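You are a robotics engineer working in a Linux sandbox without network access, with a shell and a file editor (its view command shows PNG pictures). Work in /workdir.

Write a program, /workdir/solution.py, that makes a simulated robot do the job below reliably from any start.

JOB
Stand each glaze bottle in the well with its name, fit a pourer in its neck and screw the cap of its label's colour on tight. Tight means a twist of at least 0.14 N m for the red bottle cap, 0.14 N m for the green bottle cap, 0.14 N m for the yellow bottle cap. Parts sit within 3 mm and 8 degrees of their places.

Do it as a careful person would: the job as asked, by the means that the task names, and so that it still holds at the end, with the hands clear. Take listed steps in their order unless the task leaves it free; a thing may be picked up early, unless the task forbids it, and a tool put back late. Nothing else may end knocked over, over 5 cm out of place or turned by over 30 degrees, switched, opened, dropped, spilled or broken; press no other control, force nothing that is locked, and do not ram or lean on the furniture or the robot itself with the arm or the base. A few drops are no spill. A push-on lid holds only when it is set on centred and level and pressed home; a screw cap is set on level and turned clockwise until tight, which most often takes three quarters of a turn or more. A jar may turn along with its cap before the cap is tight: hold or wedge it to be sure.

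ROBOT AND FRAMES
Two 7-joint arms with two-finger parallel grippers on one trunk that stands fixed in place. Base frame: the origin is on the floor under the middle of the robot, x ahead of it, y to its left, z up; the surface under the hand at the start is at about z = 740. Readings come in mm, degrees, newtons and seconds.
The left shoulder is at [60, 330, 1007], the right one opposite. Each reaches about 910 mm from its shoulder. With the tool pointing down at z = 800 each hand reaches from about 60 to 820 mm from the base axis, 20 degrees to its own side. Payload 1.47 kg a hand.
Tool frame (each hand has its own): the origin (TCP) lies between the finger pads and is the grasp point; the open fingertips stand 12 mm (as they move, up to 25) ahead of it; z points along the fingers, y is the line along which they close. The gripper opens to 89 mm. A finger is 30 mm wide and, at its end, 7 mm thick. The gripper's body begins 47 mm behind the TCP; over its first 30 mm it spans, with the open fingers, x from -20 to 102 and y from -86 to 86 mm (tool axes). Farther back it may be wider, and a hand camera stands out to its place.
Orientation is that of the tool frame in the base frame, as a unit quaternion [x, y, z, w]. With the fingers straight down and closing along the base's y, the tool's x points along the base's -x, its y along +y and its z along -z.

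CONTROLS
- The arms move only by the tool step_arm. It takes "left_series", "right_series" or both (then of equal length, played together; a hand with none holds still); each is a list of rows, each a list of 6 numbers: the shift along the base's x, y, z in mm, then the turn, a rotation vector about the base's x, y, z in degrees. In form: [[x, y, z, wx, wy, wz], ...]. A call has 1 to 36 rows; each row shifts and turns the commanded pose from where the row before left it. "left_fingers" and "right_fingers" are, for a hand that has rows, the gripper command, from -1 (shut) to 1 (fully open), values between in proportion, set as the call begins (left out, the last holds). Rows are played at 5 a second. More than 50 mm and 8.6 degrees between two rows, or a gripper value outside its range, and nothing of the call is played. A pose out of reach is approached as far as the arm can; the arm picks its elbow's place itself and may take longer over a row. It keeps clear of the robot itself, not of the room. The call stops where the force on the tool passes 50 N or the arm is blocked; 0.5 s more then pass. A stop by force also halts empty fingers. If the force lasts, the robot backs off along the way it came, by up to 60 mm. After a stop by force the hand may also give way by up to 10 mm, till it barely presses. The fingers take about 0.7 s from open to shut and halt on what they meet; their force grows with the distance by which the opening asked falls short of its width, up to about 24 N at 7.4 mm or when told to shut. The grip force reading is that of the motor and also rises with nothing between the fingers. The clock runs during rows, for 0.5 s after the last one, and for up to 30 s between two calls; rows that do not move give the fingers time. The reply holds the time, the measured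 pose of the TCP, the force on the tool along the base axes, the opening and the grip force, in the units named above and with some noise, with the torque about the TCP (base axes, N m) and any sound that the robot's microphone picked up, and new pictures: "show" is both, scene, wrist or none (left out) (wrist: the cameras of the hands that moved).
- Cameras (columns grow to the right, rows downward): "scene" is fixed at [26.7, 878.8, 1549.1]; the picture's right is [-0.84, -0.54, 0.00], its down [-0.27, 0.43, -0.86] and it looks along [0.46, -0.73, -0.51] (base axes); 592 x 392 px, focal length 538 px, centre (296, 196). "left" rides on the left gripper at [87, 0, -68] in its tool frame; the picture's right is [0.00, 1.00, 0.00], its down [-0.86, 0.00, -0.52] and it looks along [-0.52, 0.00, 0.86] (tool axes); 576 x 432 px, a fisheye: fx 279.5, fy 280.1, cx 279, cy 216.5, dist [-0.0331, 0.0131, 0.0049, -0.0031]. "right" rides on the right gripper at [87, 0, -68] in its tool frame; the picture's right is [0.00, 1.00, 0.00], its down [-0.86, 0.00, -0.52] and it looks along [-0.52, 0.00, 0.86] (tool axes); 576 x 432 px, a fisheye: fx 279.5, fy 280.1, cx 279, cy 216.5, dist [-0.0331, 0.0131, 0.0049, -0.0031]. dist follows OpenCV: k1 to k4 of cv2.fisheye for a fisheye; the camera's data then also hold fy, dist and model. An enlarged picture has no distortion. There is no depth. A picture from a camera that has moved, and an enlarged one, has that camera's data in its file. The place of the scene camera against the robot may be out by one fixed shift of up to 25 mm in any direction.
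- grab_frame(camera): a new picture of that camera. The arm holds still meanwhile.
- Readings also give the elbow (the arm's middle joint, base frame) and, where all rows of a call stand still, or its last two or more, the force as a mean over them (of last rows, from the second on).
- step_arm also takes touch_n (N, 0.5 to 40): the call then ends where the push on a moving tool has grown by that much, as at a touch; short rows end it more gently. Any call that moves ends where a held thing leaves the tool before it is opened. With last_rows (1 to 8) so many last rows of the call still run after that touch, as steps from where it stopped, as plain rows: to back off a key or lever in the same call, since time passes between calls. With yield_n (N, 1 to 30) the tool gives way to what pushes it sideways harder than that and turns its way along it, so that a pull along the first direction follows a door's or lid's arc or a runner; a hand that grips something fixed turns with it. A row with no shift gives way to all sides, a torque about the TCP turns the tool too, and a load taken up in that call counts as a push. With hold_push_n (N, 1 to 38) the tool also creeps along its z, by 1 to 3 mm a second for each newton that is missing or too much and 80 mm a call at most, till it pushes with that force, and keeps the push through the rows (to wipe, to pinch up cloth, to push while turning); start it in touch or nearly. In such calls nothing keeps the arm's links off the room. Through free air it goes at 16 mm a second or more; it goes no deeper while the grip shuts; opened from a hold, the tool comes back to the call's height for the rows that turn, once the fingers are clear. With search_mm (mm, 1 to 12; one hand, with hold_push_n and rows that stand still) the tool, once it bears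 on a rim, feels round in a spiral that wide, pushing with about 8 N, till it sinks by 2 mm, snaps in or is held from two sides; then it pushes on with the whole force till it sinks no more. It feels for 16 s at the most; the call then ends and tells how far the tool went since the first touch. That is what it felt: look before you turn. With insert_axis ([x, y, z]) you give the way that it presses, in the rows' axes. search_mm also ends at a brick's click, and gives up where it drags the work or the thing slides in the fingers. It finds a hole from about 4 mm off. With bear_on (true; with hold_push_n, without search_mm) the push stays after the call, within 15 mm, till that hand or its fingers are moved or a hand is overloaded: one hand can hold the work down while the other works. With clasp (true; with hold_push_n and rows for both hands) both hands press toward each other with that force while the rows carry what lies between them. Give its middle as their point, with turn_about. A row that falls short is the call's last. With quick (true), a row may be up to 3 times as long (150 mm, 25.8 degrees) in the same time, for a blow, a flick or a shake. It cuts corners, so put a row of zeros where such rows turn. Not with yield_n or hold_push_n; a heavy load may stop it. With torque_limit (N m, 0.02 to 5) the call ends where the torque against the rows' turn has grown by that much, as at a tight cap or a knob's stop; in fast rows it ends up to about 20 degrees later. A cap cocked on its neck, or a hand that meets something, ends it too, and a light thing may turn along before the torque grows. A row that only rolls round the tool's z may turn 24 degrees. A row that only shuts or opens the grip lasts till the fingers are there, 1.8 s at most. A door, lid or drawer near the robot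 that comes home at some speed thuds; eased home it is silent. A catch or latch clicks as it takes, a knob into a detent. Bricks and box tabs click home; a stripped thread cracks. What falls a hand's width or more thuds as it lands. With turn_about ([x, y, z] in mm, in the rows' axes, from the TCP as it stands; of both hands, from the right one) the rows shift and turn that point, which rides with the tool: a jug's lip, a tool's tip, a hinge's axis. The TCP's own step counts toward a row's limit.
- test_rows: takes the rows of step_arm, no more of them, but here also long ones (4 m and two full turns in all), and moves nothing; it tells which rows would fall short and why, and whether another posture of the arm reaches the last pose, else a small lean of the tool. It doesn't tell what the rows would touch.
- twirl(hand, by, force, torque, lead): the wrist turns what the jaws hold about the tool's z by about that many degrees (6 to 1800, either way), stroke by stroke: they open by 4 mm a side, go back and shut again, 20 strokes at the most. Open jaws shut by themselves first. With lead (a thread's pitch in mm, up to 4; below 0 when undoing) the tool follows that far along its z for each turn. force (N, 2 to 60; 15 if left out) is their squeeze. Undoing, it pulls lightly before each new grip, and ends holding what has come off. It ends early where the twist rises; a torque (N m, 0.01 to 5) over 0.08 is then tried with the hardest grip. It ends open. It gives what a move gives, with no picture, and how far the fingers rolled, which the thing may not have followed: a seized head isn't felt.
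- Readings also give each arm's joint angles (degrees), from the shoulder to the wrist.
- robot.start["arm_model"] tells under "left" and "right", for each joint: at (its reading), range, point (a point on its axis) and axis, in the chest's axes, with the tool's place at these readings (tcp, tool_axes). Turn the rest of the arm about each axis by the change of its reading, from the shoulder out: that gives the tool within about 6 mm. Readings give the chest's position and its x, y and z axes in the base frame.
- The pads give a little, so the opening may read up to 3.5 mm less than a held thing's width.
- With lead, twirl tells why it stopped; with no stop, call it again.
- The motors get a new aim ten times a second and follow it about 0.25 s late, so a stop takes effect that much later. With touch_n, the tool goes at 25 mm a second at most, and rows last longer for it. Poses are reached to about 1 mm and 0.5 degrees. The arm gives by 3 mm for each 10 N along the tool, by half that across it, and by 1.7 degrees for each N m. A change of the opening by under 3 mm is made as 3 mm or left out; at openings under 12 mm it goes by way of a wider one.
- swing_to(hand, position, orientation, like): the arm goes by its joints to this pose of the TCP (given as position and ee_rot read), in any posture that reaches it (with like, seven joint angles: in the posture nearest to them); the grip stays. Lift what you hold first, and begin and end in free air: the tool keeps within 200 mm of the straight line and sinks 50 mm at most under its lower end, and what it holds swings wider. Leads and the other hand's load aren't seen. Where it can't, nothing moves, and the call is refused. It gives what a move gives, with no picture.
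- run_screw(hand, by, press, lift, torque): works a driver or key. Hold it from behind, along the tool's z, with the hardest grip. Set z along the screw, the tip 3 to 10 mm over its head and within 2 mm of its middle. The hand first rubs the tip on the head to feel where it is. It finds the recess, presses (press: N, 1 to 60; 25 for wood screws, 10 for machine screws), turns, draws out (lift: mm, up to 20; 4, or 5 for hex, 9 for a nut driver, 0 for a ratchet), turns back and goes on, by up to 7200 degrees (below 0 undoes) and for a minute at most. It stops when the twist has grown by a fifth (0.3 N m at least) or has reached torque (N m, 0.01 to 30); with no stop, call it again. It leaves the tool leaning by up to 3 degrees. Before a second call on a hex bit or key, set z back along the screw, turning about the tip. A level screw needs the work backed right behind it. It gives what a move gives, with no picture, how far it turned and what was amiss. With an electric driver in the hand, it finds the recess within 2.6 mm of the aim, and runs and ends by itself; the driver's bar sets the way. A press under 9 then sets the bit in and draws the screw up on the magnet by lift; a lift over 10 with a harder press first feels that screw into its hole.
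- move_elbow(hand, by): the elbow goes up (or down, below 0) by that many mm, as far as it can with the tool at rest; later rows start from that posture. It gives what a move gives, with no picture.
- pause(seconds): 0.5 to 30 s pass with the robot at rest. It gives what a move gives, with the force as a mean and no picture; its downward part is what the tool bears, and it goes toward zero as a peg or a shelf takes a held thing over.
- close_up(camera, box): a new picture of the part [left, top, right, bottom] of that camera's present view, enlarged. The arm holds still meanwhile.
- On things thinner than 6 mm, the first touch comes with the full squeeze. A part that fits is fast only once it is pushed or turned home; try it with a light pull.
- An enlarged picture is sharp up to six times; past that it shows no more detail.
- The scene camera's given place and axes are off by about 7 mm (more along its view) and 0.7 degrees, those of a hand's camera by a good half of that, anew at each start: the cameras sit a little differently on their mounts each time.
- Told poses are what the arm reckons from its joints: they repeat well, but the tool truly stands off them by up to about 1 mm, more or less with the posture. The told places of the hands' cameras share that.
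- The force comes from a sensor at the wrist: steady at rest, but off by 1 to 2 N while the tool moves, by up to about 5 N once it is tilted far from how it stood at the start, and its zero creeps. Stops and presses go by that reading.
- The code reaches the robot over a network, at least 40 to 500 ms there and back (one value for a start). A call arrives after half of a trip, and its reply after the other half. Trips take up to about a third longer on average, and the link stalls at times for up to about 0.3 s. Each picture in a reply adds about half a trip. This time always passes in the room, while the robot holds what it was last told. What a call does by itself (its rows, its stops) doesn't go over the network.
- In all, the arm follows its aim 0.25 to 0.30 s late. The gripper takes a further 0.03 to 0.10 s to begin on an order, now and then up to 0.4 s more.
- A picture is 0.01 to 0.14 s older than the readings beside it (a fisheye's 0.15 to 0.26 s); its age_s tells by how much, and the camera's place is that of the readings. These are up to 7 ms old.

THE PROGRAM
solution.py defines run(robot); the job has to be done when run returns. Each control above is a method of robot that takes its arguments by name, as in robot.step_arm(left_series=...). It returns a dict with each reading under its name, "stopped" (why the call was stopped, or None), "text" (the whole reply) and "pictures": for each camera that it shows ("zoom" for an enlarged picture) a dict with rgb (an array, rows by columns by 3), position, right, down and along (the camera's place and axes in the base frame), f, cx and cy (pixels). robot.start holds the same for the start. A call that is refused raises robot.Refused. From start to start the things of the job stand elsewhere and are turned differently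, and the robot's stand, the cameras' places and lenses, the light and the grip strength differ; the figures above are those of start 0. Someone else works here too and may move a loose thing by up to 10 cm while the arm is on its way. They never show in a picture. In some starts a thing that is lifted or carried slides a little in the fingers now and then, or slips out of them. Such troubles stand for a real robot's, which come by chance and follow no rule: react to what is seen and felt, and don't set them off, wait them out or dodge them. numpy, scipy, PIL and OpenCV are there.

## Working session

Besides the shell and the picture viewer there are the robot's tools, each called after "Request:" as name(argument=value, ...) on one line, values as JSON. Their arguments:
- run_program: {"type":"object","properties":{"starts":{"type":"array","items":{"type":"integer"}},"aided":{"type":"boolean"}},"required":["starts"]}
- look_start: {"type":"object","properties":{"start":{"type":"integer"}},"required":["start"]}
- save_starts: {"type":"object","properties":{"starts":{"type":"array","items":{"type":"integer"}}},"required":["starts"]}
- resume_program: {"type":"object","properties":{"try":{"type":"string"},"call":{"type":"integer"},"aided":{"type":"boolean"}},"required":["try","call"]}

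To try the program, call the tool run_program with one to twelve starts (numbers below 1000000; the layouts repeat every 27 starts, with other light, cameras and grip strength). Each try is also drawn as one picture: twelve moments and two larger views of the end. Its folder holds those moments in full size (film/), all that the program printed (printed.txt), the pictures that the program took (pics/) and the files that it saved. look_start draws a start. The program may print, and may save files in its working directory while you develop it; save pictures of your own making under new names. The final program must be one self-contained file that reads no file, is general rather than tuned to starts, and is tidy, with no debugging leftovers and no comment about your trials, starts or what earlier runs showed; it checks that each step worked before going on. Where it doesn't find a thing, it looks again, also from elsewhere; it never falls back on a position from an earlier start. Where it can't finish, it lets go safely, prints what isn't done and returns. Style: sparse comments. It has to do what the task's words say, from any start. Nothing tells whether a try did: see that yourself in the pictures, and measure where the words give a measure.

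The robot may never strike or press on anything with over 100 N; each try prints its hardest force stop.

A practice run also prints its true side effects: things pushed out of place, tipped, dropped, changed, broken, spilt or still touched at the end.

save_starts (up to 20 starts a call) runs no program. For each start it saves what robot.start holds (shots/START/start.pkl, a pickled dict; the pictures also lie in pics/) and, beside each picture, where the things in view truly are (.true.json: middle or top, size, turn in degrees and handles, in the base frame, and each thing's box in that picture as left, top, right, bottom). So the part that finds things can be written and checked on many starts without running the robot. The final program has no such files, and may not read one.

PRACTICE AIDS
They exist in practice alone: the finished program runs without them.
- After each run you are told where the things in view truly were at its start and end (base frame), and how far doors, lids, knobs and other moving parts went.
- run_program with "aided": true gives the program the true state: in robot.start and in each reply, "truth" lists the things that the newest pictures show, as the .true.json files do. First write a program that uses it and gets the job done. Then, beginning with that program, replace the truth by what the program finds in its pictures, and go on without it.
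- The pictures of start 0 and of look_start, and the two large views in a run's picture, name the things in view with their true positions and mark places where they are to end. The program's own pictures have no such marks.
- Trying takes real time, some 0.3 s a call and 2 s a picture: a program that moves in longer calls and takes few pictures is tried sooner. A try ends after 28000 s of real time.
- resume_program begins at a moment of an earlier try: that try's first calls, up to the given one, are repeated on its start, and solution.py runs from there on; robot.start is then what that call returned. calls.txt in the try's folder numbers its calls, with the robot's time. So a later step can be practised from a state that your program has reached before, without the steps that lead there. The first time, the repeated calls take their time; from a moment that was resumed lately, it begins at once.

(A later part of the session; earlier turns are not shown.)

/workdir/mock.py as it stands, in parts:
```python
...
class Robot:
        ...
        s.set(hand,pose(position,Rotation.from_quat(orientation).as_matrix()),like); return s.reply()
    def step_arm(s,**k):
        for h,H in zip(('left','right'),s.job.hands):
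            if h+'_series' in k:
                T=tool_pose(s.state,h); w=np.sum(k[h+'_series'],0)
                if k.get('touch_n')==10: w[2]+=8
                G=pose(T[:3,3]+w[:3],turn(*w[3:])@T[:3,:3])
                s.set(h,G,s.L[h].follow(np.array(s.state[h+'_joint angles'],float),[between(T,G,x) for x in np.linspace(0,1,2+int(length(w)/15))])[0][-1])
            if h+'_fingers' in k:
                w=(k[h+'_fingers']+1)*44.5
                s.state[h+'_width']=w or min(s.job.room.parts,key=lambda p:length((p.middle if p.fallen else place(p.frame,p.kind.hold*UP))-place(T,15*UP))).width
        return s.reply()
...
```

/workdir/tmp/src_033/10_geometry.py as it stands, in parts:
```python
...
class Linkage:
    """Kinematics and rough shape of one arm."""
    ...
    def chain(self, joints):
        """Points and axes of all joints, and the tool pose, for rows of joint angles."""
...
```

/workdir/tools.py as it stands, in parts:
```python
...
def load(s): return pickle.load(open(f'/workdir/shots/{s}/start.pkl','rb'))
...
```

```bash
cd /workdir && grep -v -E "close_up|pause" runs/037_start5/trace.txt | grep -B9 -A4 "SETBACK stopped" | sed 's/ M \[[^]]*\]//; s/step_arm/st/' | tr -s ' ' | cut -c1-190; cat > t46.py <<'E'
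from mock import *
np.set_printoptions(precision=2)
for run,h,q in (('036_start6','left',[67,23,-1,157,-135,79,102]),):
    D=pickle.load(open(f'runs/{run}/log.pkl','rb')); L=Linkage(D['start'],h); P,A,T=L.chain(np.array([q],float)); print(P[0].round(),T[0],L.limits.T)
E
python3 t46.py
```

```text
763 st r {'touch_n': 8} 1371.2 [379.3, -5.0, 774.8] F [-0.3, 1.4, 3.3] w 55.5 q [31, 26, -6, 126, 68, 61, 31] 
764 st r {'touch_n': 8} 1372.2 [379.6, -7.0, 775.0] F [-0.3, 0.2, 1.8] w 55.5 q [31, 26, -6, 126, 68, 62, 31] 
765 st r {'touch_n': 8} 1373.2 [380.2, -6.5, 774.3] F [0.2, -1.7, 2.5] w 55.5 q [31, 26, -6, 126, 68, 61, 31] 
766 st r {'right_fingers': -1.0} 1374.6 [379.2, -5.2, 774.7] F [0.1, -0.4, 1.2] w 33.4 q [31, 26, -6, 126, 68, 61, 31] 
767 st r {} 1376.5 [378.5, -4.4, 834.5] F [0.6, -0.6, -0.8] w 33.4 q [32, 16, -7, 129, 63, 62, 40] 
 # slide green cap 0.75 [0. 0.05 0.99]
770 st r {} 1382.4 [378.8, -4.1, 1075.9] F [0.5, -0.4, -0.6] w 33.4 q [30, -6, -7, 116, 49, 82, 70] 
771 st r {} 1386.5 [419.3, 130.2, 1075.7] F [0.3, -0.5, 0.3] w 33.4 q [-35, -58, 85, 136, 9, -10, 133] 
772 st r {} 1388.2 [418.6, 130.0, 1075.0] F [1.3, -0.2, -0.1] w 33.4 q [-35, -58, 85, 137, 9, -10, 133] stops so far: 1 stopped in row 2 (right hand): the arm was blocked (arm near the robot
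 # SETBACK stopped in row 2 (right hand): the arm was blocked (arm near the robot's body); the commanded pose is now the measured one
774 st r {'touch_n': 5} 1391.6 [417.8, 130.9, 1061.9] F [1.0, -0.5, 0.5] w 33.4 q [-36, -59, 86, 137, 10, -11, 134] stops so far: 2 stopped in row 3 (right hand): the arm was blocked (arm ne
775 st r {'right_fingers': 0.06516853932584277} 1393.0 [417.8, 130.8, 1061.8] F [0.9, -0.5, 0.1] w 47.5 q [-36, -59, 86, 137, 10, -11, 134] heard: thud stops so far: 2
778 st r {} 1395.9 [417.8, 130.8, 1061.9] F [0.9, -0.5, 0.3] w 47.5 q [-36, -59, 86, 137, 10, -11, 134] stops so far: 3 stopped in row 1 (right hand): the arm was blocked (arm near the robot
 # STEP screw its cap on green
[[  60.  330. 1007.]
 [  60.  330. 1007.]
 [ 105.  224. 1277.]
 [ 124.  180. 1256.]
 [ 158.  110.  914.]
 [ 158.  110.  914.]
 [ 234.   82.  821.]] [[ -0.32  -0.24   0.92 371.33]
 [ -0.93  -0.12  -0.35  28.65]
 [  0.2   -0.96  -0.19 793.24]
 [  0.     0.     0.     1.  ]] [[-169. -110. -169.    3. -169.  -89. -169.]
 [ 169.  112.  169.  175.  169.  172.  169.]]
```

View /workdir/runs/037_start5/film.png

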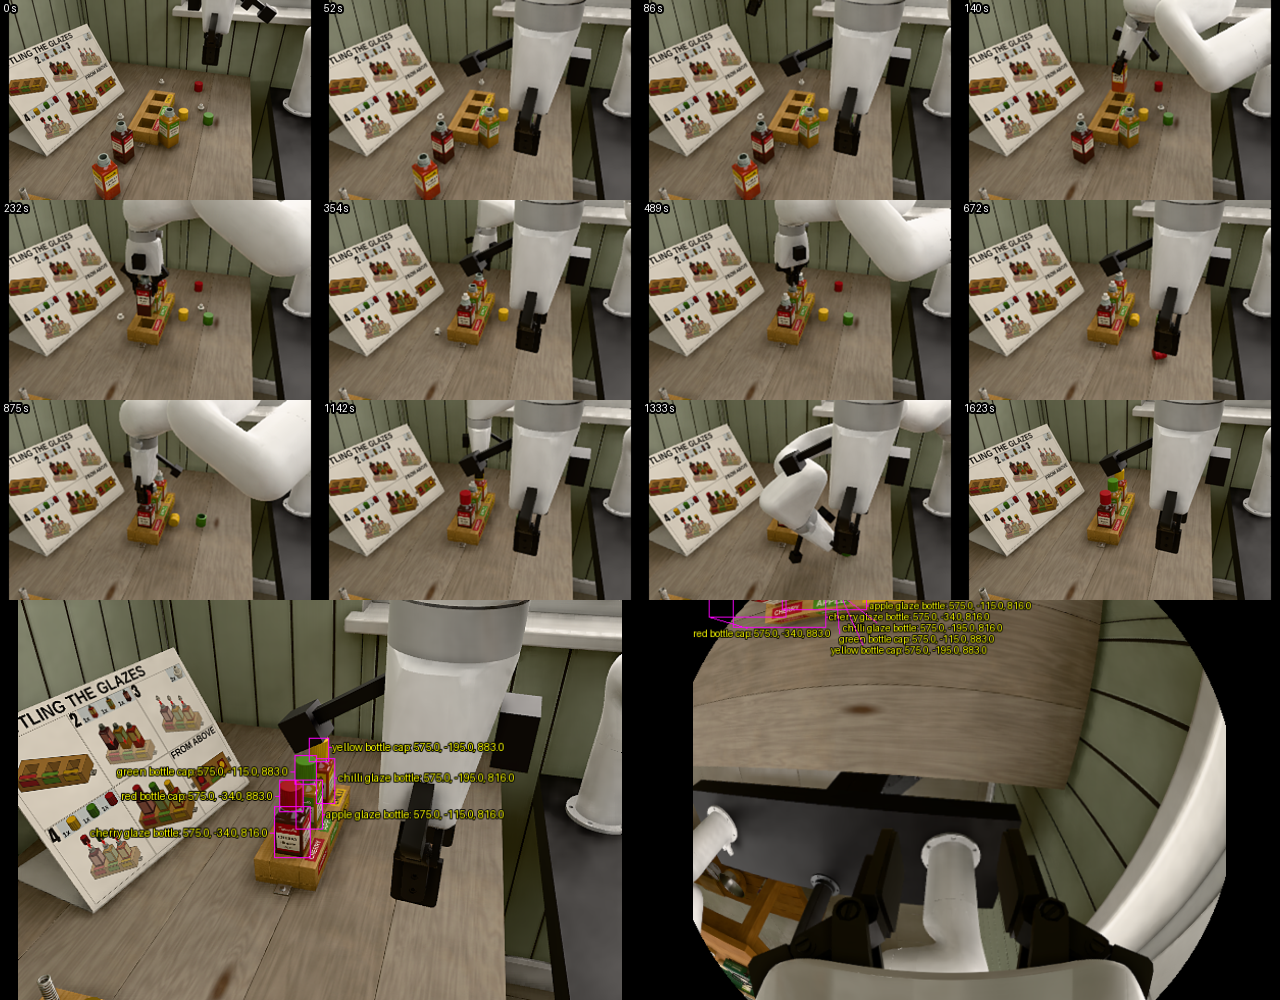

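```bash
cd /workdir && ls && wc -l src/*.py && cat build.sh && cat src/70_handler.py
```

```text
__pycache__
base.py
brief.py
build.sh
dev.py
exp.sh
lib.py
mock.py
moved.py
pics
runs
shots
show.py
slides.py
slips.py
solution.py
src
start0
stats.py
sub.py
t1.py
t10.py
t11.py
t12.py
t13.py
t14.py
t15.py
t16.py
t17.py
t18.py
t19.py
t2.py
t20.py
t21.py
t22.py
t23.py
t24.py
t25.py
t26.py
t27.py
t28.py
t29.py
t3.py
t30.py
t31.py
t32.py
t33.py
t34.py
t35.py
t36.py
t37.py
t38.py
t39.py
t4.py
t40.py
t41.py
t42.py
t43.py
t44.py
t45.py
t46.py
t5.py
t6.py
t7.py
t8.py
t9.py
tmp
tools.py
tq.sh
tr.sh
  238 src/10_geometry.py
   80 src/20_view.py
  176 src/30_fit.py
  232 src/40_parts.py
  349 src/50_hand.py
  203 src/60_scout.py
  276 src/70_handler.py
  116 src/90_main.py
 1670 total
#!/bin/sh
cd /workdir
if [ "$1" = final ]; then cat src/*.py | grep -v -E '^\s*(note\(|KEEP)' > solution.py; else cat src/*.py dev.py > solution.py; fi
python3 -m py_compile solution.py


# ---------------------------------------------------------------- taking and placing

@dataclass
class Grasp:
    cost: float
    hand: Hand
    hold: np.ndarray
    opening: float
    delivery: tuple = None


def run_up(kind, tools):
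    """The way from a seat to where the held part waits; a small part waits aside, not to hide the neck."""
    aside = 0 if kind is BOTTLE else 70 - 25 * tools[..., 2, :1]
    return (kind.entry + 40) * UP - aside * np.cross(UP, tools[..., :3, 1])


def hover(kind, home, gap=27.0):
    return shifted(home, (kind.entry + gap) * UP)


class Handler:
    """Takes parts and puts them in their places."""

    def __init__(self, hands, room, scout):
        self.hands, self.room, self.scout = hands, room, scout
        self.tried = []

    @staticmethod
    def costs(hand, part, tools, spare, without=(), back=None):
        """How awkward each tool pose at the part is, with the way back from it; infinite if it cannot be had."""
        solids = hand.obstacles([part, *without])
        back = -part.kind.run_in * tools[:, :3, 2] if back is None else back
        costs = 0.5 * np.array([180 - lean(tool) for tool in tools])
        corner = (15, (part.width + spare) / 2 + 4, fingertip(part.width))
        least = np.where(tools[:, 2, 3] - np.abs(tools[:, 2, :3]) @ corner > TABLE + 1, np.inf, 0.0)
        for share in (0.0, 1.0, 0.5, 0.25):
            left = np.flatnonzero(least > 0)
            if len(left):
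                goals = tools[left].copy()
                goals[:, :3, 3] += share * back[left]
                joints, margins = hand.margins(goals, part.width + spare, solids)
                least[left] = np.minimum(least[left], margins)
                straight_wrist = np.maximum(35 - joints[:, 5], 0)   # it makes the elbow swing out
                costs[left] += np.abs(joints[:, 4:]) @ (0.02, 0, 0.01) + 0.15 * straight_wrist
        return np.where(least > 0, costs + 3 * np.maximum(10 - least, 0), np.inf)

    def grasps(self, part, holds, without=()):
        """The ways to take the part, the easiest first; what was tried before counts as harder."""
        tools, grasps = part.frame @ holds, []
        repeats = sum(np.linalg.norm((tools - tool) * (60, 60, 60, 1), axis=(1, 2)) < 40 for tool in self.tried)
        for hand, (spare, extra) in itertools.product(self.hands, ((22, 0), (10, 12))):
            if hand.rack is not None:
                costs = self.costs(hand, part, tools, spare, without) + extra + 15 * repeats
                grasps += [Grasp(cost, hand, hold, part.width + spare)
                           for cost, hold in zip(costs, holds) if np.isfinite(cost)]
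        return sorted(grasps, key=lambda grasp: grasp.cost)

    def placings(self, hand, part, held, seat, without):
        """The turns of the seat that the hand can serve, with their costs."""
        seats = seat @ np.array(part.spins())
        seats = seats[from_above(seats @ np.linalg.inv(held))]
        tools = seats @ np.linalg.inv(held)
        costs = np.maximum(self.costs(hand, part, tools, 14, without),
                           self.costs(hand, part, tools, 14, without, run_up(part.kind, tools)))
        return [(costs[k], seats[k]) for k in np.argsort(costs) if np.isfinite(costs[k])]

    def delivery(self, hand, start, part, held, placings):
        """The first of the placings to which there is a way, and that way; None if there is none."""
        for _, seat in placings[:3]:
            home = seat @ np.linalg.inv(held)
            stops = hand.route(start, shifted(home, run_up(part.kind, home)), hover(part.kind, home), part, held)
            if stops:
                return seat, stops
        return None

    def choose_grasp(self, part, grasps, seat, without=()):
        """The easiest of the grasps in which the part can also be put on the seat, or None."""
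        def total(option):
            return option[0].cost + option[1][0][0]

        placings, options = {}, []
        for grasp in grasps:
            if len(options) >= 12 and grasp.cost > min(map(total, options)) / 2:
                break
            key = (grasp.hand.name, *grasp.hold[2].round(2))
            if key not in placings:
                placings[key] = self.placings(grasp.hand, part, np.linalg.inv(grasp.hold), seat, without)
            if placings[key]:
                options.append((grasp, placings[key]))
        for grasp, ends in sorted(options, key=total)[:12]:
            grasp.delivery = self.delivery(grasp.hand, part.frame @ grasp.hold, part, np.linalg.inv(grasp.hold), ends)
            if grasp.delivery:
                note("grasp", part, part.frame[:2, 3], grasp.hand.name, round(grasp.cost), round(ends[0][0]), "tilt", round(180 - lean(grasp.hold)), "open", grasp.opening)
                return grasp
        return None

    def free_spots(self, part):
        """Places around the rack, in easy reach and with room for the part, the nearest first."""
        points = place(self.room.rack, mesh((-220, -260), (1, 241), 20.0, -RACK_HEIGHT).reshape(-1, 3))
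        cramped = [Solid(pose(hand.linkage.shoulder), 0, 0, 320, -400, 0) for hand in self.hands]
        room = distance(self.room.solids([part])[1:] + cramped, points + 10 * UP)
        spots = []
        for point in points[np.argsort(length(points - part.middle) - 8 * np.minimum(room, 150))]:
            if len(spots) < 4 and all(length(point - spot) > 120 for spot in spots):
                spots.append(point)
        return spots

    def close_in(self, part, grasp):
        """Brings the open fingers around the part, looking at it on the way."""
        def aim(share):
            return part.frame @ grasp.hold @ pose(-share * part.kind.run_in * UP)

        hand, views = grasp.hand, []
        self.tried.append(aim(0))
        hand.other.park()
        hand.travel(aim(1))
        try:
            hand.grip(grasp.opening)
            for share in (1.0, 0.55, 0.0):
                if views:
                    hand.go(aim(share), touch_n=6)
                views.append(hand.look_at(part))
                self.scout.locate(part, views)
            hand.align(aim(0))
        except Setback:
            hand.move(aim(1))
            if part.seated:
                self.scout.inspect(hand, part, hand.look_at(part))
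            else:
                self.room.lose(part)
            raise

    def take(self, part, grasp):
        hand = grasp.hand
        self.close_in(part, grasp)
        hand.grip(0)
        if abs(hand.width - part.width) > 3.5:
            self.let_go(hand, part)
            self.room.lose(part)
            raise Setback(f"the fingers missed the {part}")
        # The fingers centre and square the part; what is off in their own plane stays.
        error = change(np.eye(4), np.linalg.inv(hand.tool) @ part.frame @ grasp.hold)
        hand.part, hand.held = part, nudge(error * (1, 0, 1, 0, 1, 0)) @ np.linalg.inv(grasp.hold)
        hand.firm_width = hand.width

    def carry(self, hand, seat, planned, without=()):
        """Takes the held part over the seat; returns the turn in which it is to sit there."""
        part = hand.part
        placings = self.placings(hand, part, hand.held, seat, without)
        delivery = self.delivery(hand, hand.tool, part, hand.held, placings) or planned
        if not delivery:
            raise Setback(f"there is no free way for the {part}")
        end, stops = delivery
        hand.go(stops[0])
        slide = max(self.scout.measure_slide(hand), 0)
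        for stop in stops[1:]:
            stop = shifted(stop, slide * UP)
            if length(change(hand.tool, stop)) > 3:
                hand.go(stop)
        self.scout.measure_slide(hand)
        return np.linalg.inv(seat) @ end

    def lower(self, hand, seat):
        """Lowers the held part onto its seat, and feels for the way in if it bears on the rim."""
        def short(by=2.5):
            return part.frame[2, 3] > seat[2, 3] + by

        part = hand.part
        home = seat @ np.linalg.inv(hand.held)
        above = hover(part.kind, home, 5)
        hand.go(hover(part.kind, home), touch_n=10)
        if not hand.move(above, touch_n=8):
            hand.align(above, hand.held[:3, 3])
            hand.move(shifted(hand.tool, (home[2, 3] - 8 - hand.tool[2, 3]) * UP), step=2.5, touch_n=10)
        note("lower", part, change(seat, part.frame)[:3])
        if short():
            self.scout.measure_slide(hand)
        if short() and not short(part.kind.entry + 18):
            hand.rows(np.zeros((2, 6)), hold_push_n=12, search_mm=3, insert_axis=[0, 0, -1])
            self.scout.measure_slide(hand)
            note("searched", part, change(seat, part.frame)[:3])
        if short():
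            hand.move(hover(part.kind, home, 55))
            raise Setback(f"the {part} does not go in")

    def let_go(self, hand, part):
        """Opens the fingers and draws them back; returns a close view of the part."""
        hand.part = None
        hand.grip(max(hand.width, part.width) + 14)
        view = hand.look_at(part)
        hand.go(hand.tool @ pose(-part.kind.run_in * UP))
        return view

    def put(self, grasp, seat, measure_seat, without):
        hand, part = grasp.hand, grasp.hand.part
        spin = self.carry(hand, seat, grasp.delivery, without)
        seat = measure_seat(hand) @ spin
        try:
            self.lower(hand, seat)
        except Setback:
            if hand.part:
                raise
            self.room.parts.append(part)   # it may have dropped into its place
        part.frame = seat
        self.scout.inspect(hand, part, self.let_go(hand, part))
        if length(part.middle - seat[:3, 3] - part.kind.height / 2 * UP) > 3 or lean(part.frame) > 6:
            raise Setback(f"the {part} does not sit right")
        part.seated = True

    def lay(self, hand, spot, planned=None):
        """Lowers the held part till it bears, at the spot or else where it is, and lets go."""
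        part = hand.part
        if spot is not None:
            spin = self.carry(hand, spot, planned)
            hand.go(shifted(spot @ spin @ np.linalg.inv(hand.held), 20 * UP), touch_n=10)
        for level, step in ((TABLE + 25, 5), (TABLE - 15, 2)):
            if hand.move(shifted(hand.tool, (level - part.lowest) * UP), step=step, touch_n=5):
                break
        self.room.lose(part)
        self.let_go(hand, part)

    def spots(self, part):
        """Poses just over free spots of the table: upright, or else lying with room to be stood up next."""
        def poses(tilt, places):
            return [shifted(resting(kind, part.colour, *where, tilt).frame, 4 * UP) for where in places]

        kind, points = part.kind, self.free_spots(part)
        yield from poses(0, [(point, 0) for point in points])
        places = list(itertools.product(points, range(0, 360, 30)))
        tools = np.array([pose(point + 30 * UP, pointing(heading + about, tilt))
                          for about, tilt in ((0, -40), (180, 50)) for point, heading in places])
        costs = [self.costs(hand, part, tools, 22) for hand in self.hands]
        costs = np.reshape(costs, (-1, len(places))).min(0)
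        for tilt in kind.leans:
            if tilt < lean(part.frame) + 10:
                yield from poses(tilt, [places[k] for k in np.argsort(costs)[:16] if costs[k] < np.inf])

    def set_down(self, hand):
        """Puts the held part on the table: on a free spot if there is no room right below it."""
        part = hand.part
        crowded = distance(self.room.solids([part])[1:], (*part.middle[:2], TABLE + 10)) < part.kind.width + 10
        for spot in itertools.chain(self.spots(part) if crowded else (), [None]):
            with suppress(Setback):
                self.lay(hand, spot)
            if not hand.part:
                break

    def shift(self, part):
        """Takes the part to a free spot and stands it up as far as it can; tells whether a hand could."""
        grasps = self.grasps(part, part.waist_holds() if part.fallen else part.holds())
        for spot in self.spots(part):
            grasp = self.choose_grasp(part, grasps, spot)
            if grasp:
                note("RELAY", spot[:2, 3], round(lean(part.frame)), round(lean(spot)))
                self.take(part, grasp)
                self.lay(grasp.hand, spot, grasp.delivery)
                return True
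        return False

    def bring(self, kind, colour, seat, measure_seat, without=()):
        """Takes such a part to the seat; if no one grasp serves, first shifts it or what is in the way."""
        for _ in range(6):
            parts = sorted(self.scout.find(kind, colour), key=lambda part: length(part.middle - seat[:3, 3]))
            for part in parts:
                grasp = not part.fallen and self.choose_grasp(part, self.grasps(part, part.holds()), seat, without)
                if grasp:
                    self.take(part, grasp)
                    self.put(grasp, seat, measure_seat, without)
                    return part
            strays = [part for part in self.room.parts if not part.seated and part.lowest > TABLE + 8]
            if not any(map(self.shift, strays + parts + self.room.neighbours(parts[0], 110))):
                break
        raise Setback(f"no hand can take the {parts[0]} to its place")
```

```bash
cd /workdir && cat src/90_main.py
```

```text
# ---------------------------------------------------------------- the job

POURER_SEAT, CAP_REST, CAP_SEAT = 119.0, 122.5, 113.5   # heights of their feet over the bottle's
TWIST = 0.25   # N m, well over what counts as tight
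SURVEYS, SETBACKS = 3, 8


class Job:
    def __init__(self, robot):
        self.room = Room()
        left, right = self.hands = [Hand(robot, name, self.room) for name in ("left", "right")]
        left.other, right.other = right, left
        self.scout = Scout(self.hands, self.room)
        self.handler = Handler(self.hands, self.room, self.scout)
        self.steps = {"stand it in its well": self.stand_bottle, "fit its pourer": self.fit_pourer,
                      "screw its cap on": self.screw_cap}
        self.tight, self.jammed = set(), set()

    def seated(self, kind, colour):
        return next((part for part in self.room.known(kind, colour) if part.seated), None)

    def to_do(self, colour):
        done = [bool(self.seated(kind, colour)) for kind in (BOTTLE, POURER)] + [colour in self.tight, False]
        return list(self.steps)[done.index(False):]

    def well(self, rack, colour):
        return levelled(rack, rack[2, 3] - WELL_DEPTH) @ pose((0, self.room.wells[colour], 0))

    def stand_bottle(self, colour):
        def measure_seat(hand):
            view = hand.look(seat[:3, 3] + WELL_DEPTH * UP, 130)
            rack, share = fit([view], rack_outline, lambda state: hand.rack @ nudge(state),
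                              (1, 1, 0.1, 0.01, 0.01, 0.3), (2.5, 1.5), self.room.solids())
            note("rack", round(share, 2), change(self.well(hand.rack, colour), self.well(rack, colour)))
            return self.well(rack if share > 0.5 else hand.rack, colour)

        seat = self.well(self.room.rack, colour)
        self.handler.bring(BOTTLE, colour, seat, measure_seat)

    def fit_pourer(self, colour):
        def measure_seat(hand):
            return shifted(self.scout.sight(hand, bottle, bottle.top), POURER_SEAT * UP)

        bottle = self.seated(BOTTLE, colour)
        bottle.frame = levelled(bottle.frame, self.room.rack[2, 3] - WELL_DEPTH)
        pourer = self.handler.bring(POURER, None, shifted(bottle.frame, POURER_SEAT * UP), measure_seat, [bottle])
        pourer.colour = colour

    def screw_cap(self, colour):
        def measure_seat(hand):
            return levelled(self.scout.sight(hand, pourer, pourer.middle), floor + CAP_REST)

        stack = bottle, pourer = self.seated(BOTTLE, colour), self.seated(POURER, colour)
        cap, floor = self.seated(CAP, colour), bottle.frame[2, 3]
        if not cap:
            cap = self.handler.bring(CAP, colour, levelled(pourer.frame, floor + CAP_REST), measure_seat, stack)
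        cap.frame = levelled(cap.frame, cap.frame[2, 3])
        grasps = self.handler.grasps(cap, cap.holds([0]), stack)
        if not grasps:
            raise Setback(f"no hand can turn the {cap}")
        hand = grasps[0].hand
        self.handler.close_in(cap, grasps[0])
        if colour in self.jammed:
            self.jammed.remove(colour)
            hand.twirl(-1200, 1.5 * TWIST)
            hand.move(shifted(hand.tool, -15 * UP), step=2.5, touch_n=3)
        stalled = "torque" in hand.twirl(1200, TWIST)
        cap.frame = levelled(cap.frame, floor + CAP_SEAT)
        self.scout.inspect(hand, cap, self.handler.let_go(hand, cap))
        if not stalled:
            raise Setback(f"the {cap} is not tight yet")
        if cap.frame[2, 3] > floor + CAP_SEAT + 3.5:
            self.jammed.add(colour)
            raise Setback(f"the {cap} has jammed")
        self.tight.add(colour)

    def survey(self):
        for _ in range(SURVEYS):
            try:
                self.scout.survey()
                return True
            except Setback as setback:
                print(setback)
        return False

    def work(self):
        setbacks = dict.fromkeys(COLOURS[::-1], 0)
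        while waiting := [colour for colour, count in setbacks.items() if self.to_do(colour) and count < SETBACKS]:
            colour = min(waiting, key=lambda colour: (-len(self.to_do(colour)), setbacks[colour]))
            try:
                note("STEP", self.to_do(colour)[0], colour)
                self.steps[self.to_do(colour)[0]](colour)
            except Setback as setback:
                print(f"{FLAVOUR[colour]}: {setback}")
                note("SETBACK", setback)
                setbacks[colour] += 1
                for hand in self.hands:
                    if hand.part:
                        self.handler.set_down(hand)

    def finish(self):
        for hand in self.hands:
            with suppress(Setback):
                hand.park()
        for colour in COLOURS:
            if self.to_do(colour):
                print(f"Not done for the {FLAVOUR[colour]} bottle: {', '.join(self.to_do(colour))}.")


def run(robot):
    job = Job(robot)
    if job.survey():
        job.work()
    job.finish()
```

```bash
cd /workdir && cat src/50_hand.py
```

```text
# ---------------------------------------------------------------- the room and the hands

LEAST_MARGIN = -6.0   # a way may fall short of the room it should keep by this much
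SWEEP = np.array([1, 1, 1, 1, 0.7, 0.7, 0.3])   # how much a turn of each joint moves the arm


class Setback(Exception):
    """A step did not work; it may be tried again."""


class Refusal(Setback):
    """The robot did not take an order, and nothing moved."""


@dataclass
class Room:
    rack: np.ndarray = None
    wells: dict = field(default_factory=dict)
    wall: float = None
    leaflet: np.ndarray = None
    parts: list = field(default_factory=list)
    lost: list = field(default_factory=list)

    def known(self, kind, colour=None):
        return [part for part in self.parts if part.kind is kind and part.colour == colour]

    def lacks(self, kind, colour):
        if kind is POURER:
            return sum(part.kind is POURER for part in self.parts) < len(COLOURS)
        return not self.known(kind, colour)

    def neighbours(self, part, within):
        """The loose parts that near to it, the nearest first."""
        gaps = {other: length((other.middle - part.middle)[:2]) for other in self.parts
                if other is not part and not other.seated}
        return [other for other in sorted(gaps, key=gaps.get) if gaps[other] < within]

    def lose(self, part):
        if part in self.parts:
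            self.parts.remove(part)
            self.lost.append(part)

    def loose_layer(self, without=()):
        """The layer over the table in which a loose part may turn up if somebody moves it."""
        tops = [part.kind.height for part in self.parts + self.lost if not part.seated and part not in without]
        return Solid(pose((700, 0, TABLE)), 520, 1500, 0, -1000, max(tops, default=0.0))

    def solids(self, without=()):
        solids = [Solid(pose((700, 0, TABLE)), 520, 1500, 0, -100, -8)]
        if self.rack is not None:
            solids.append(Solid(self.rack, *RACK_HALF, 0, -RACK_HEIGHT, 0))
            solids.append(Solid(self.rack, 12, RACK_HALF[1] + 26, 0, -RACK_HEIGHT, 6 - RACK_HEIGHT))
        if self.wall is not None:
            # Wall, pier, sill, window and its handle: x from, x to, how far out of the wall, z from, z to.
            for near, far, out, low, high in ((-900, 600, 0, -100, 250), (-15, 600, 0, 0, 1200),
                                              (-900, 35, 50, 205, 255), (-900, 0, -72, 0, 1200),
                                              (-510, -440, -25, 535, 700)):
                middle = pose(((near + far) / 2, out - self.wall - 200, 0))
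                solids.append(Solid(self.rack @ middle, (far - near) / 2, 200, 0, low, high))
        if self.leaflet is not None:
            solids.append(Solid(self.leaflet @ pose(rotation=turn(y=30)) @ pose((40, 0, 0)), 42, 211, 0, -60, 306))
            solids.append(Solid(self.leaflet @ pose((160, 0, 0)), 35, 211, 0, 0, 200))
            solids.append(Solid(self.leaflet @ pose((400, 0, 0)), 200, 1500, 0, 0, 1200))
        for part in self.parts:
            if part not in without:
                solids += part.solids()
        return solids


def loaded_hand(part, held):
    bulk = np.array(part.kind.bulk, float)
    return np.r_[hand_balls(part.width), np.c_[place(held, bulk[:, :3]), bulk[:, 3]]]


class Hand:
    """One arm with its gripper and camera. It works while the other one is parked."""

    def __init__(self, robot, name, room):
        self.robot, self.name, self.room = robot, name, room
        self.reading = robot.start
        self.linkage = Linkage(robot.start, name)
        picture = robot.start["pictures"][name]
        self.mount = self.told_mount = np.linalg.inv(self.tool) @ camera_pose(picture)
        self.first_view = View(picture, self.tool, self.mount)
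        self.parking = self.joints
        self.steady = False
        self.dice = np.random.default_rng(0)
        self.other = self.rack = self.part = self.held = self.firm_width = None

    def read(self, key):
        return np.array(self.reading[f"{self.name}_{key}"])

    @property
    def tool(self):
        return tool_pose(self.reading, self.name)

    @property
    def joints(self):
        return self.read("joint angles")

    @property
    def width(self):
        return float(self.read("width"))

    def outward(self, point):
        return bearing(np.asarray(point)[:2] - self.linkage.shoulder[:2])

    def call(self, control, **arguments):
        try:
            self.reading = getattr(self.robot, control)(**arguments)
        except self.robot.Refused as refusal:
            raise Refusal(refusal) from refusal
        self.steady = control == "pause"
        if self.part:
            self.part.frame = self.tool @ self.held
            if self.width < 3:
                part, self.part = self.part, None
                for upset in [part, *self.room.neighbours(part, 1.3 * part.kind.height)]:
                    self.room.lose(upset)
                raise Setback(f"the {part} left the fingers")
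        return self.reading["stopped"]

    def look(self, point, radius):
        """An enlarged picture of what lies within the radius around the point."""
        if not self.steady:
            self.call("pause", seconds=0.5)
        seen = local(self.tool @ self.mount, point)
        size = np.array(self.first_view.rgb.shape[1::-1])
        half = int(np.clip(self.first_view.focal[0] * np.arctan(radius / length(seen)), 48, 170))
        middle = np.clip(self.first_view.pixels(seen), half, size - half).astype(int)
        reply = self.robot.close_up(camera=self.name, box=np.r_[middle - half, middle + half].tolist())
        picture = reply["pictures"]["zoom"]
        # The camera's axes are told to more places than the tool's quaternion.
        tool = pose(self.tool[:3, 3], camera_pose(picture)[:3, :3] @ self.told_mount[:3, :3].T)
        return View(picture, tool, self.mount, self.width)

    def look_at(self, part):
        return self.look(place(part.frame, 0.62 * part.kind.height * UP), 0.4 * part.kind.height + 24)

    def rows(self, rows, **options):
        return self.call("step_arm", **{self.name + "_series": np.asarray(rows).tolist()}, **options)

    def move(self, goal, step=15.0, **options):
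        """Goes straight to the pose; returns why it stopped, if it did."""
        way = change(self.tool, goal)
        count = int(np.clip(np.ceil(max(length(way[:3]) / step, length(way[3:]) / 6)), 1, 36))
        return self.rows([way / count] * count, **options)

    def go(self, goal, **options):
        stopped = self.move(goal, **options)
        if stopped:
            self.call("pause", seconds=0.5)
            raise Setback(stopped)
        if length(change(self.tool, goal)) > 20:
            raise Setback(f"the {self.name} hand fell short of {goal[:3, 3].round()}")

    def align(self, goal, point=(0, 0, 0)):
        """Trims the tool's place till this point of its frame is where the goal has it."""
        for _ in range(4):
            miss = place(goal, point) - place(self.tool, point)
            if length(miss * (1, 1, 0.5)) < 0.5 or self.move(shifted(self.tool, miss), touch_n=8):
                break

    def grip(self, width):
        self.rows(np.zeros((2, 6)), **{self.name + "_fingers": float(np.clip(width / 44.5 - 1, -1, 1))})

    def twirl(self, by, torque):
        """Turns the cap between the fingers along its thread; returns why that stopped, if it did."""
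        for _ in range(3):
            if self.call("twirl", hand=self.name, by=by, torque=torque, lead=THREAD_PITCH * by / abs(by)):
                break
        note("twirl", self.reading["stopped"], self.reading["fingers rolled"])
        return self.reading["stopped"] or ""

    def obstacles(self, without=()):
        gripper = np.array(balls([0], (-35, 35), (-20, -75), 52) + balls([0], [0], (-140, -210), 62)
                           + [(85, 0, -90, 32)])
        centres, radii = self.other.linkage.shape(self.other.parking[None], gripper)
        other_arm = [Solid(pose(centre), 0, 0, radius, -radius, radius) for centre, radius in zip(centres[0], radii)]
        columns = [Solid(pose(hand.linkage.shoulder), 0, 0, 110, -400, top)
                   for hand, top in ((self, -90), (self.other, 60))]
        return self.room.solids(without) + other_arm + columns

    def clearance(self, joints, shape, solids):
        """The room that each posture leaves beyond the least that is safe."""
        centres, radii = self.linkage.shape(joints, shape)
        return np.min(distance(solids, centres) - 1.12 * radii - 1.5, 1)

    def margins(self, tools, width, solids):
        """The postures for the tool poses, and their clearance."""
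        joints, reached = self.linkage.solve(tools)
        return joints, np.where(reached, self.clearance(joints, hand_balls(width), solids), -np.inf)

    def path_margins(self, path, shape, solids):
        """By how much each posture on a way keeps more room than it should; near tight ends, less will do."""
        centres, radii = self.linkage.shape(path, shape)
        gained = 0.05 * length(centres - centres[[0, -1], None]) - 2
        margins = np.full(len(path), np.inf)
        for solid in solids:
            gaps = solid.distance(centres) - radii
            wanted = np.min(gaps[[0, -1], None] + gained, 0, initial=18.0)
            margins = np.minimum(margins, np.min(gaps - wanted, 1))
        return margins

    def line_margin(self, joints, stops, shape, solids):
        """The least such margin on straight lines through the poses, begun in this posture."""
        path, reached = self.linkage.follow(
            joints, [between(a, b, share) for a, b in zip(stops, stops[1:])
                     for share in np.linspace(0, 1, 2 + int(length(change(a, b)) / 12))])
        if reached.mean() < 0.9 or not reached[-1]:
            return -np.inf
        return min(*self.path_margins(path, shape, solids), *self.clearance(path[-1:], shape, solids))

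    def raised(self, tool, height):
        """The pose lifted to the height and drawn in as far as reach demands."""
        inward = unit((self.linkage.shoulder - tool[:3, 3]) * (1, 1, 0))
        poses = [shifted(tool, max(height - tool[2, 3], 0) * UP + by * inward) for by in range(0, 330, 10)]
        return poses[self.linkage.solve(poses)[1].argmax()]

    def waypoints(self, goal, end):
        """Postures toward which a way is sought: its end, plain ones higher up, then scattered ones."""
        heights = np.arange(min(self.tool[2, 3], goal[2, 3], 1200) + 40, 1260, 50)
        tools = goal, self.tool, self.rest_pose(25, 900, 300), self.rest_pose(25, 900, 440)
        plain = self.linkage.solve([self.raised(tool, height) for height in heights for tool in tools])[0]
        yield from (end, *plain)
        for spread in np.linspace(10, 30, 200):
            centres = [self.joints, end, *self.dice.choice(plain, 2)]
            scattered = np.clip(self.dice.normal(centres, spread / SWEEP), *self.linkage.limits.T)
            tools = self.linkage.chain(scattered)[2]
            yield from scattered[(tools[:, 2, 2] < -0.6) & (tools[:, 0, 3] > 200)]   # fingers down, in front

    def way(self, goal, end):
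        """Postures through which the empty hand can swing to the end, from trees grown toward each other."""
        def advance(a, b):
            leg = np.linspace(a, b, 6 + int(np.max(np.abs(b - a) * SWEEP)))
            margins = self.path_margins(np.array([self.joints, *leg, end]), shape, solids)[1:-1]
            free = margins >= max(-0.07 * count, LEAST_MARGIN)
            return (b, True) if free.all() else (leg[int(0.7 * free.argmin())], False)

        solids, shape = [*self.obstacles(), self.room.loose_layer()], hand_balls(self.width)
        outward, inward = [[self.joints]], [[end]]
        for count, target in enumerate(self.waypoints(goal, end)):
            for tree in (inward, outward) if count % 2 else (outward, inward):
                branch = min(tree, key=lambda branch: length((branch[-1] - target) * SWEEP))
                target, met = advance(branch[-1], target)
                tree.append([*branch, target])
            if met:
                way, ahead = [self.joints], outward[-1][1:] + inward[-1][-2::-1]
                while ahead:
                    farthest = next((k for k in range(len(ahead) - 1, 0, -1) if advance(way[-1], ahead[k])[1]), 0)
                    way, ahead = [*way, ahead[farthest]], ahead[farthest + 1:]
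                note("way", count, len(way) - 1)
                return np.array(way[1:])
        return None

    def travel(self, goal):
        """Swings the empty hand to the pose."""
        (joints,), (margin,) = self.margins([goal], self.width, self.obstacles())
        for _ in range(3 if margin > LEAST_MARGIN else 0):
            postures = self.way(goal, joints)
            if postures is None:
                break
            with suppress(Refusal):
                for tool, posture in zip([*self.linkage.chain(postures)[2][:-1], goal], postures):
                    if self.call("swing_to", hand=self.name, position=tool[:3, 3].tolist(), like=posture.tolist(),
                                 orientation=Rotation.from_matrix(tool[:3, :3]).as_quat().tolist()):
                        raise Setback(self.reading["stopped"])
                return
        raise Setback(f"the {self.name} hand has no free way to {goal[:3, 3].round()}")

    def route(self, start, goal, onward, part, held):
        """The poses through which low, straight lines take a held part to the goal, so that it can go onward."""
        solids, shape = self.obstacles([part]), loaded_hand(part, held)
        joints = self.joints if self.part else self.linkage.solve([start])[0][0]
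        clear = TABLE + self.room.loose_layer([part]).top + 20 + length(held[:3, 3])
        courses = (60, 0, 0), (60, 90, 0), (60, 0, 120), (20, 90, 0)
        best, margin = None, LEAST_MARGIN
        for extra, (lift, ahead, detour) in itertools.product((0, 40, 80, 120, 170, 240), courses):
            lifted = self.raised(start, start[2, 3] + lift)
            height = max(lifted[2, 3], clear) + extra
            first, last = self.raised(start, height), self.raised(goal, height)
            first = shifted(first, ahead * unit((last - first)[:3, 3]))
            middle = between(first, last, 0.5)
            middle = shifted(middle, detour * unit((self.linkage.shoulder - middle[:3, 3]) * (1, 1, 0)))
            stops = [start, lifted, first, middle, last, goal] if detour else [start, lifted, first, last, goal]
            room = self.line_margin(joints, [*stops, onward], shape, solids)
            if room > margin:
                best, margin = stops[1:], room
            if margin >= 0:
                break
        return best

    def rest_pose(self, inward=5, height=1080.0, away=300.0):
        heading = self.linkage.sense * inward
        position = self.linkage.shoulder * (1, 1, 0) + turn(z=heading) @ (away, 0, height)
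        return pose(position, pointing(heading))

    def park(self):
        if length(change(self.tool, self.rest_pose())) > 10:
            with suppress(Setback):
                self.travel(self.rest_pose())
        self.parking = self.joints

    def overlook(self, point, height):
        """Holds the camera that high over the point, looking about straight down."""
        away = length(point[:2] - self.linkage.shoulder[:2])
        shortfalls, goals = (0, 50, -60, 100, -120, 160, 220, 300), []
        for short, aside, tilt in itertools.product(shortfalls, (0, 5, 10, 16, 24), (25, 42)):
            rotation = pointing(self.outward(point) + self.linkage.sense * aside, tilt)
            eye = self.linkage.shoulder * (1, 1, 0) + max(away - short, 370) * unit(rotation[:, 0] * (1, 1, 0))
            goals.append(pose(eye + (TABLE + height) * UP - rotation @ self.mount[:3, 3], rotation))
        self.other.park()
        free = self.margins(goals, OPEN, self.obstacles())[1] > 10
        if not free.any():
            raise Setback(f"the {self.name} hand has no room over {point.round()}")
        self.travel(goals[free.argmax()])
        if self.width < OPEN - 5:
            self.grip(OPEN)

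    def calibrate(self):
        """Finds the camera's true mount, and the rack as this arm reckons it, from views of the rack."""
        def arrange(state):
            for view in views:
                view.frame = view.tool @ self.told_mount @ nudge(state[:6])
            return self.room.rack @ nudge(state[6:])

        middle = self.room.rack[:3, 3]
        heading = self.outward(middle)
        away = min(length((middle - self.linkage.shoulder)[:2]), 660)
        self.other.park()
        views = []
        for height in (205, 235):
            for roll, tilt, short, aside in ((-125, 0, 0, 0), (0, 5, 0, -70), (0, 42, 40, 0),
                                             (0, 12, 0, 70), (125, 0, 0, 0)):
                position = self.linkage.shoulder * (1, 1, 0) + turn(z=heading) @ (away - short, aside, TABLE + height)
                with suppress(Setback):
                    self.travel(pose(position, pointing(heading - self.linkage.sense * roll, tilt)))
                    views.append(self.look(middle, 140))
            rack, share = fit(views, rack_outline, arrange, (5, 5, 5, 0.6, 0.6, 0.6, 9, 9, 0.3, 0.1, 0.1, 1),
                              (10, 8, 5, 3, 2, 1.5, 1.5))
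            note("calib", self.name, len(views), round(share, 2), rack[:3, 3], rotvec(rack[:3, :3]))
            if share > 0.6 and len(views) > 3:
                self.mount, self.rack = np.linalg.inv(views[0].tool) @ views[0].frame, rack
                KEEP[self.name] = (self.mount, self.rack)
                self.room.rack = levelled(rack, TABLE + RACK_HEIGHT)
                self.room.wells = max([self.room.wells] + [read_wells(view, rack) for view in views], key=len)
                return
```

```bash
cd /workdir && cat src/60_scout.py
```

```text
# ---------------------------------------------------------------- finding things

class Scout:
    """Keeps the room's map: the rack, what stands around it, and the parts."""

    def __init__(self, hands, room):
        self.left, self.right = self.hands = hands
        self.room = room
        self.glimpses = dict.fromkeys(COLOURS, 0)
        self.grid_shifts = itertools.cycle([(0, 0, 0), (-70, 60, 0), (50, -70, 0)])

    def wide_views(self):
        yield self.right.first_view
        yield self.left.first_view
        for hand, inward in itertools.product((self.right, self.left), (5, 30)):
            with suppress(Setback):
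                hand.other.park()
                hand.travel(hand.rest_pose(inward) @ pose(rotation=turn(y=50)))
                yield hand.look(place(hand.tool, 400 * UP), 400)

    def find_bench(self):
        room, views, best = self.room, [], 0.55
        for view in self.wide_views():
            views.append(view)
            rack, share = find_rack(view)
            if share > best:
                room.rack, best = levelled(rack, TABLE + RACK_HEIGHT), share
            if room.rack is not None:
                room.wall = next(filter(None, (find_wall(seen, room.rack) for seen in views)), None)
            note("bench", round(share, 2), rack[:3, 3], room.wall)
            if best > 0.85 and room.wall:
                break
        if room.rack is None:
            raise Setback("the rack is not in sight")

    def survey(self):
        room, views = self.room, []
        for hand in self.hands:
            with suppress(Setback):
                hand.call("move_elbow", hand=hand.name, by=150)
        self.find_bench()
        self.left.park()
        for hand, spots in ((self.left, ((180, 160), (-60, 220))),
                            (self.right, ((-80, -40), (180, -40), (220, -280), (-50, -280)))):
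            if hand.rack is None:
                hand.calibrate()
            for spot in spots:
                point = place(room.rack, (*spot, -RACK_HEIGHT))
                with suppress(Setback):
                    hand.overlook(point, 470)
                    if spot[0] > 0:
                        views.append(hand.look(point, 400))
                        room.leaflet = find_leaflet(views, room.rack)
                    self.scan(hand, point, 250)
        KEEP["room"] = (room.rack, room.wells, room.wall, room.leaflet)
        if len(room.wells) < len(COLOURS):
            raise Setback("the names on the wells could not be read")
        for colour in COLOURS:
            with suppress(Setback):
                self.find(BOTTLE, colour)

    def scan(self, hand, centre, radius, thorough=False):
        """Notes the parts around the centre that are not known yet; if thorough, fallen ones as well."""
        room, view = self.room, hand.look(centre, radius)
        sought = [(BOTTLE, False), (CAP, thorough), (POURER, thorough)]
        if thorough:
            sought.insert(1, (BOTTLE, True))
        for kind, fallen in sought:
            for colour, point in sightings(view, kind, fallen, centre, radius)[:12]:
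                solids, seen = room.solids(), point + kind.showing(fallen) * UP
                below, above = distance(solids, [point - 12 * UP, point + 8 * UP])
                if below > 0 or above < 5 or not in_sight(seen[None], view.eye, solids):
                    continue
                if kind is BOTTLE and not fallen:
                    near = spokes(24)[spokes(24) @ (view.eye - point) >= 0]
                    colour = nearest_tint(view, point + 19 * near + 102 * UP, GLAZE_TINT)
                leans = [] if kind is BOTTLE and fallen else [0]
                if fallen and room.lacks(kind, colour):
                    leans += kind.leans
                part = self.identify(hand, kind, colour, point, leans) if leans else None
                if part:
                    twins = [twin for twin in room.known(kind, colour) if colour and not twin.seated]
                    room.parts = [other for other in room.parts if other not in twins] + [part]

    def identify(self, hand, kind, colour, point, leans):
        """Such a part as a close view shows it at the point, in one of the leans; None if it does not."""
        def evidence(part):
            share = part.fit_resting([view], solids, 4.0 if kind is BOTTLE and not part.fallen else 6.0)
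            return (share - 0.5) * len(part.outline(local(part.frame, view.eye)))

        view = hand.look(point + kind.showing(any(leans)) * UP, max(kind.width, kind.mark * any(leans)) + 20)
        solids = self.room.solids()
        headings = {0: range(0, 90, 18) if kind is BOTTLE else [0], 180: [0]}
        part = max((resting(kind, colour, point, heading, tilt) for tilt in leans
                    for heading in headings.get(tilt, range(0, 360, 20))), key=evidence)
        share = part.fit_resting([view], solids, 3.0)
        note("confirm", part, part.middle, round(bearing(part.frame[:3, 0])), "lean", round(lean(part.frame)), round(share, 2))
        if share < 0.6:
            return None
        broadside = abs(unit(view.eye - part.middle) @ part.frame[:3, 2]) < 0.22
        if kind is CAP and broadside and self.glimpses[colour] < 3:
            self.glimpses[colour] += 1   # the next view may show which end is the open one
            return None
        self.glimpses[colour] = 0
        return part

    def lookouts(self, near):
        if near is not None:
            for offset in ((0, 0), (-100, 100), (-100, -100), (110, 30)):
                yield np.array([*(near[:2] + offset), TABLE])
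        yield from place(self.room.rack, [(0, -70, 0), (0, 70, 0)])
        shift = next(self.grid_shifts)
        for y, x in itertools.product((-320, -130, 60, 250), (-130, 50, 230)):
            yield place(self.room.rack, np.add((x, y, -RACK_HEIGHT), shift))

    def search(self, kind, colour, near=None):
        """Looks around till such a part is no longer missing."""
        for point in self.lookouts(near):
            if not self.room.lacks(kind, colour):
                break
            hand = min(self.hands, key=lambda hand: length(point - hand.linkage.shoulder))
            with suppress(Setback):
                hand.overlook(point, 400)
                self.scan(hand, point, 220, thorough=True)

    def find(self, kind, colour=None):
        """The loose parts of this kind and colour; first looks for whatever is missing."""
        room = self.room
        while room.lost:
            self.search(room.lost[0].kind, room.lost[0].colour, room.lost[0].middle)
            room.lost.pop(0)
        self.search(kind, colour)
        if not room.known(kind, colour):
            raise Setback(f"no {Part(kind, colour, None)} is in sight")
        return room.known(kind, colour)

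    def locate(self, part, views):
        """Measures a resting part anew; the last view has to show that it is still there."""
        was, solids = part.frame, self.room.solids([part])
        share = part.fit_resting(views[-1:], solids)
        if share < 0.38:
            note("locate", part, round(share, 2), part.frame[:3, 3], change(was, part.frame)[[0, 1, 5]])
            part.frame = was
            raise Setback(f"the {part} is not where it was")
        part.fit_resting(views, solids, 2.5)
        note("locate", part, round(share, 2), part.frame[:3, 3], change(was, part.frame)[[0, 1, 5]])
        return part.frame

    def sight(self, hand, part, point):
        """The pose of a seated part, from a close view of that point on it."""
        view = hand.look(point, 25)
        try:
            return self.locate(part, [view])
        except Setback:
            self.inspect(hand, part, view)
            return levelled(part.frame, part.frame[2, 3])

    def measure_slide(self, hand):
        """Measures how far the held part has slid down in the fingers since it was last seen."""
        part, view = hand.part, hand.look_at(hand.part)
        kind, solids, expected = part.kind, self.room.solids([part]), view.tool @ hand.held
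        frame, best = expected, 0.0
        starts = *np.arange(0, kind.height - kind.hold + kind.depth, 4.5), -4.5
        for start, aside in itertools.product(starts, (0.1,) if kind is POURER else (0.1, 1.0)):
            trial = Part(kind, part.colour, shifted(expected, -start * UP))
            share = trial.fit([view], solids, (aside, 1, 4, 0, 0, 0), 3.5, turn(z=bearing(view.tool[:3, 0])))
            share -= 0.05 * aside
            if share > max(best, 0.45) and trial.frame[2, 3] < expected[2, 3] + 7:
                frame, best = trial.frame, share
            if best > 0.75:
                break
        note("slide", part, round(best, 2), change(expected, frame)[:3] @ turn(z=bearing(view.tool[:3, 0])))
        KEEP.setdefault("holds", []).append((REC.n, kind.name, part.colour, hand.held))
        narrowed = kind is POURER and hand.width < (hand.firm_width or 0) - 0.5
        if hand.firm_width and best < (0.75 if narrowed else 0.45):
            hand.firm_width = None
            raise Setback(f"the {part} has turned in the fingers")
        hand.held = np.linalg.inv(view.tool) @ frame
        part.frame = hand.tool @ hand.held
        return expected[2, 3] - frame[2, 3]

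    def inspect(self, hand, part, view):
        """Measures place and lean of a part that was put down, from that view and new ones."""
        expected, solids, start = part.frame, self.room.solids([part]), hand.tool
        for offset in ((0, 0, 0), (-25, 20, -25), (-25, -20, -25)):
            if any(offset):
                hand.go(start @ pose(offset))
            views = [view, view := hand.look_at(part)]
            best = 0.5
            for cock in (np.zeros(3), *(20 * spokes(8))):
                trial = Part(part.kind, part.colour, expected @ nudge(np.r_[0, 0, 0, cock]))
                share = trial.fit(views, solids, (2, 2, 3, 4, 4, 3 * (part.kind is BOTTLE)), 4.0) - 0.1 * cock.any()
                if share > best:
                    part.frame, best = trial.frame, share
                if best > 0.7:
                    break
            note("inspect", part, round(best, 2), change(expected, part.frame), part.middle)
            if best > 0.5:
                return
        self.room.lose(part)
        raise Setback(f"the {part} is not where it was put")
```

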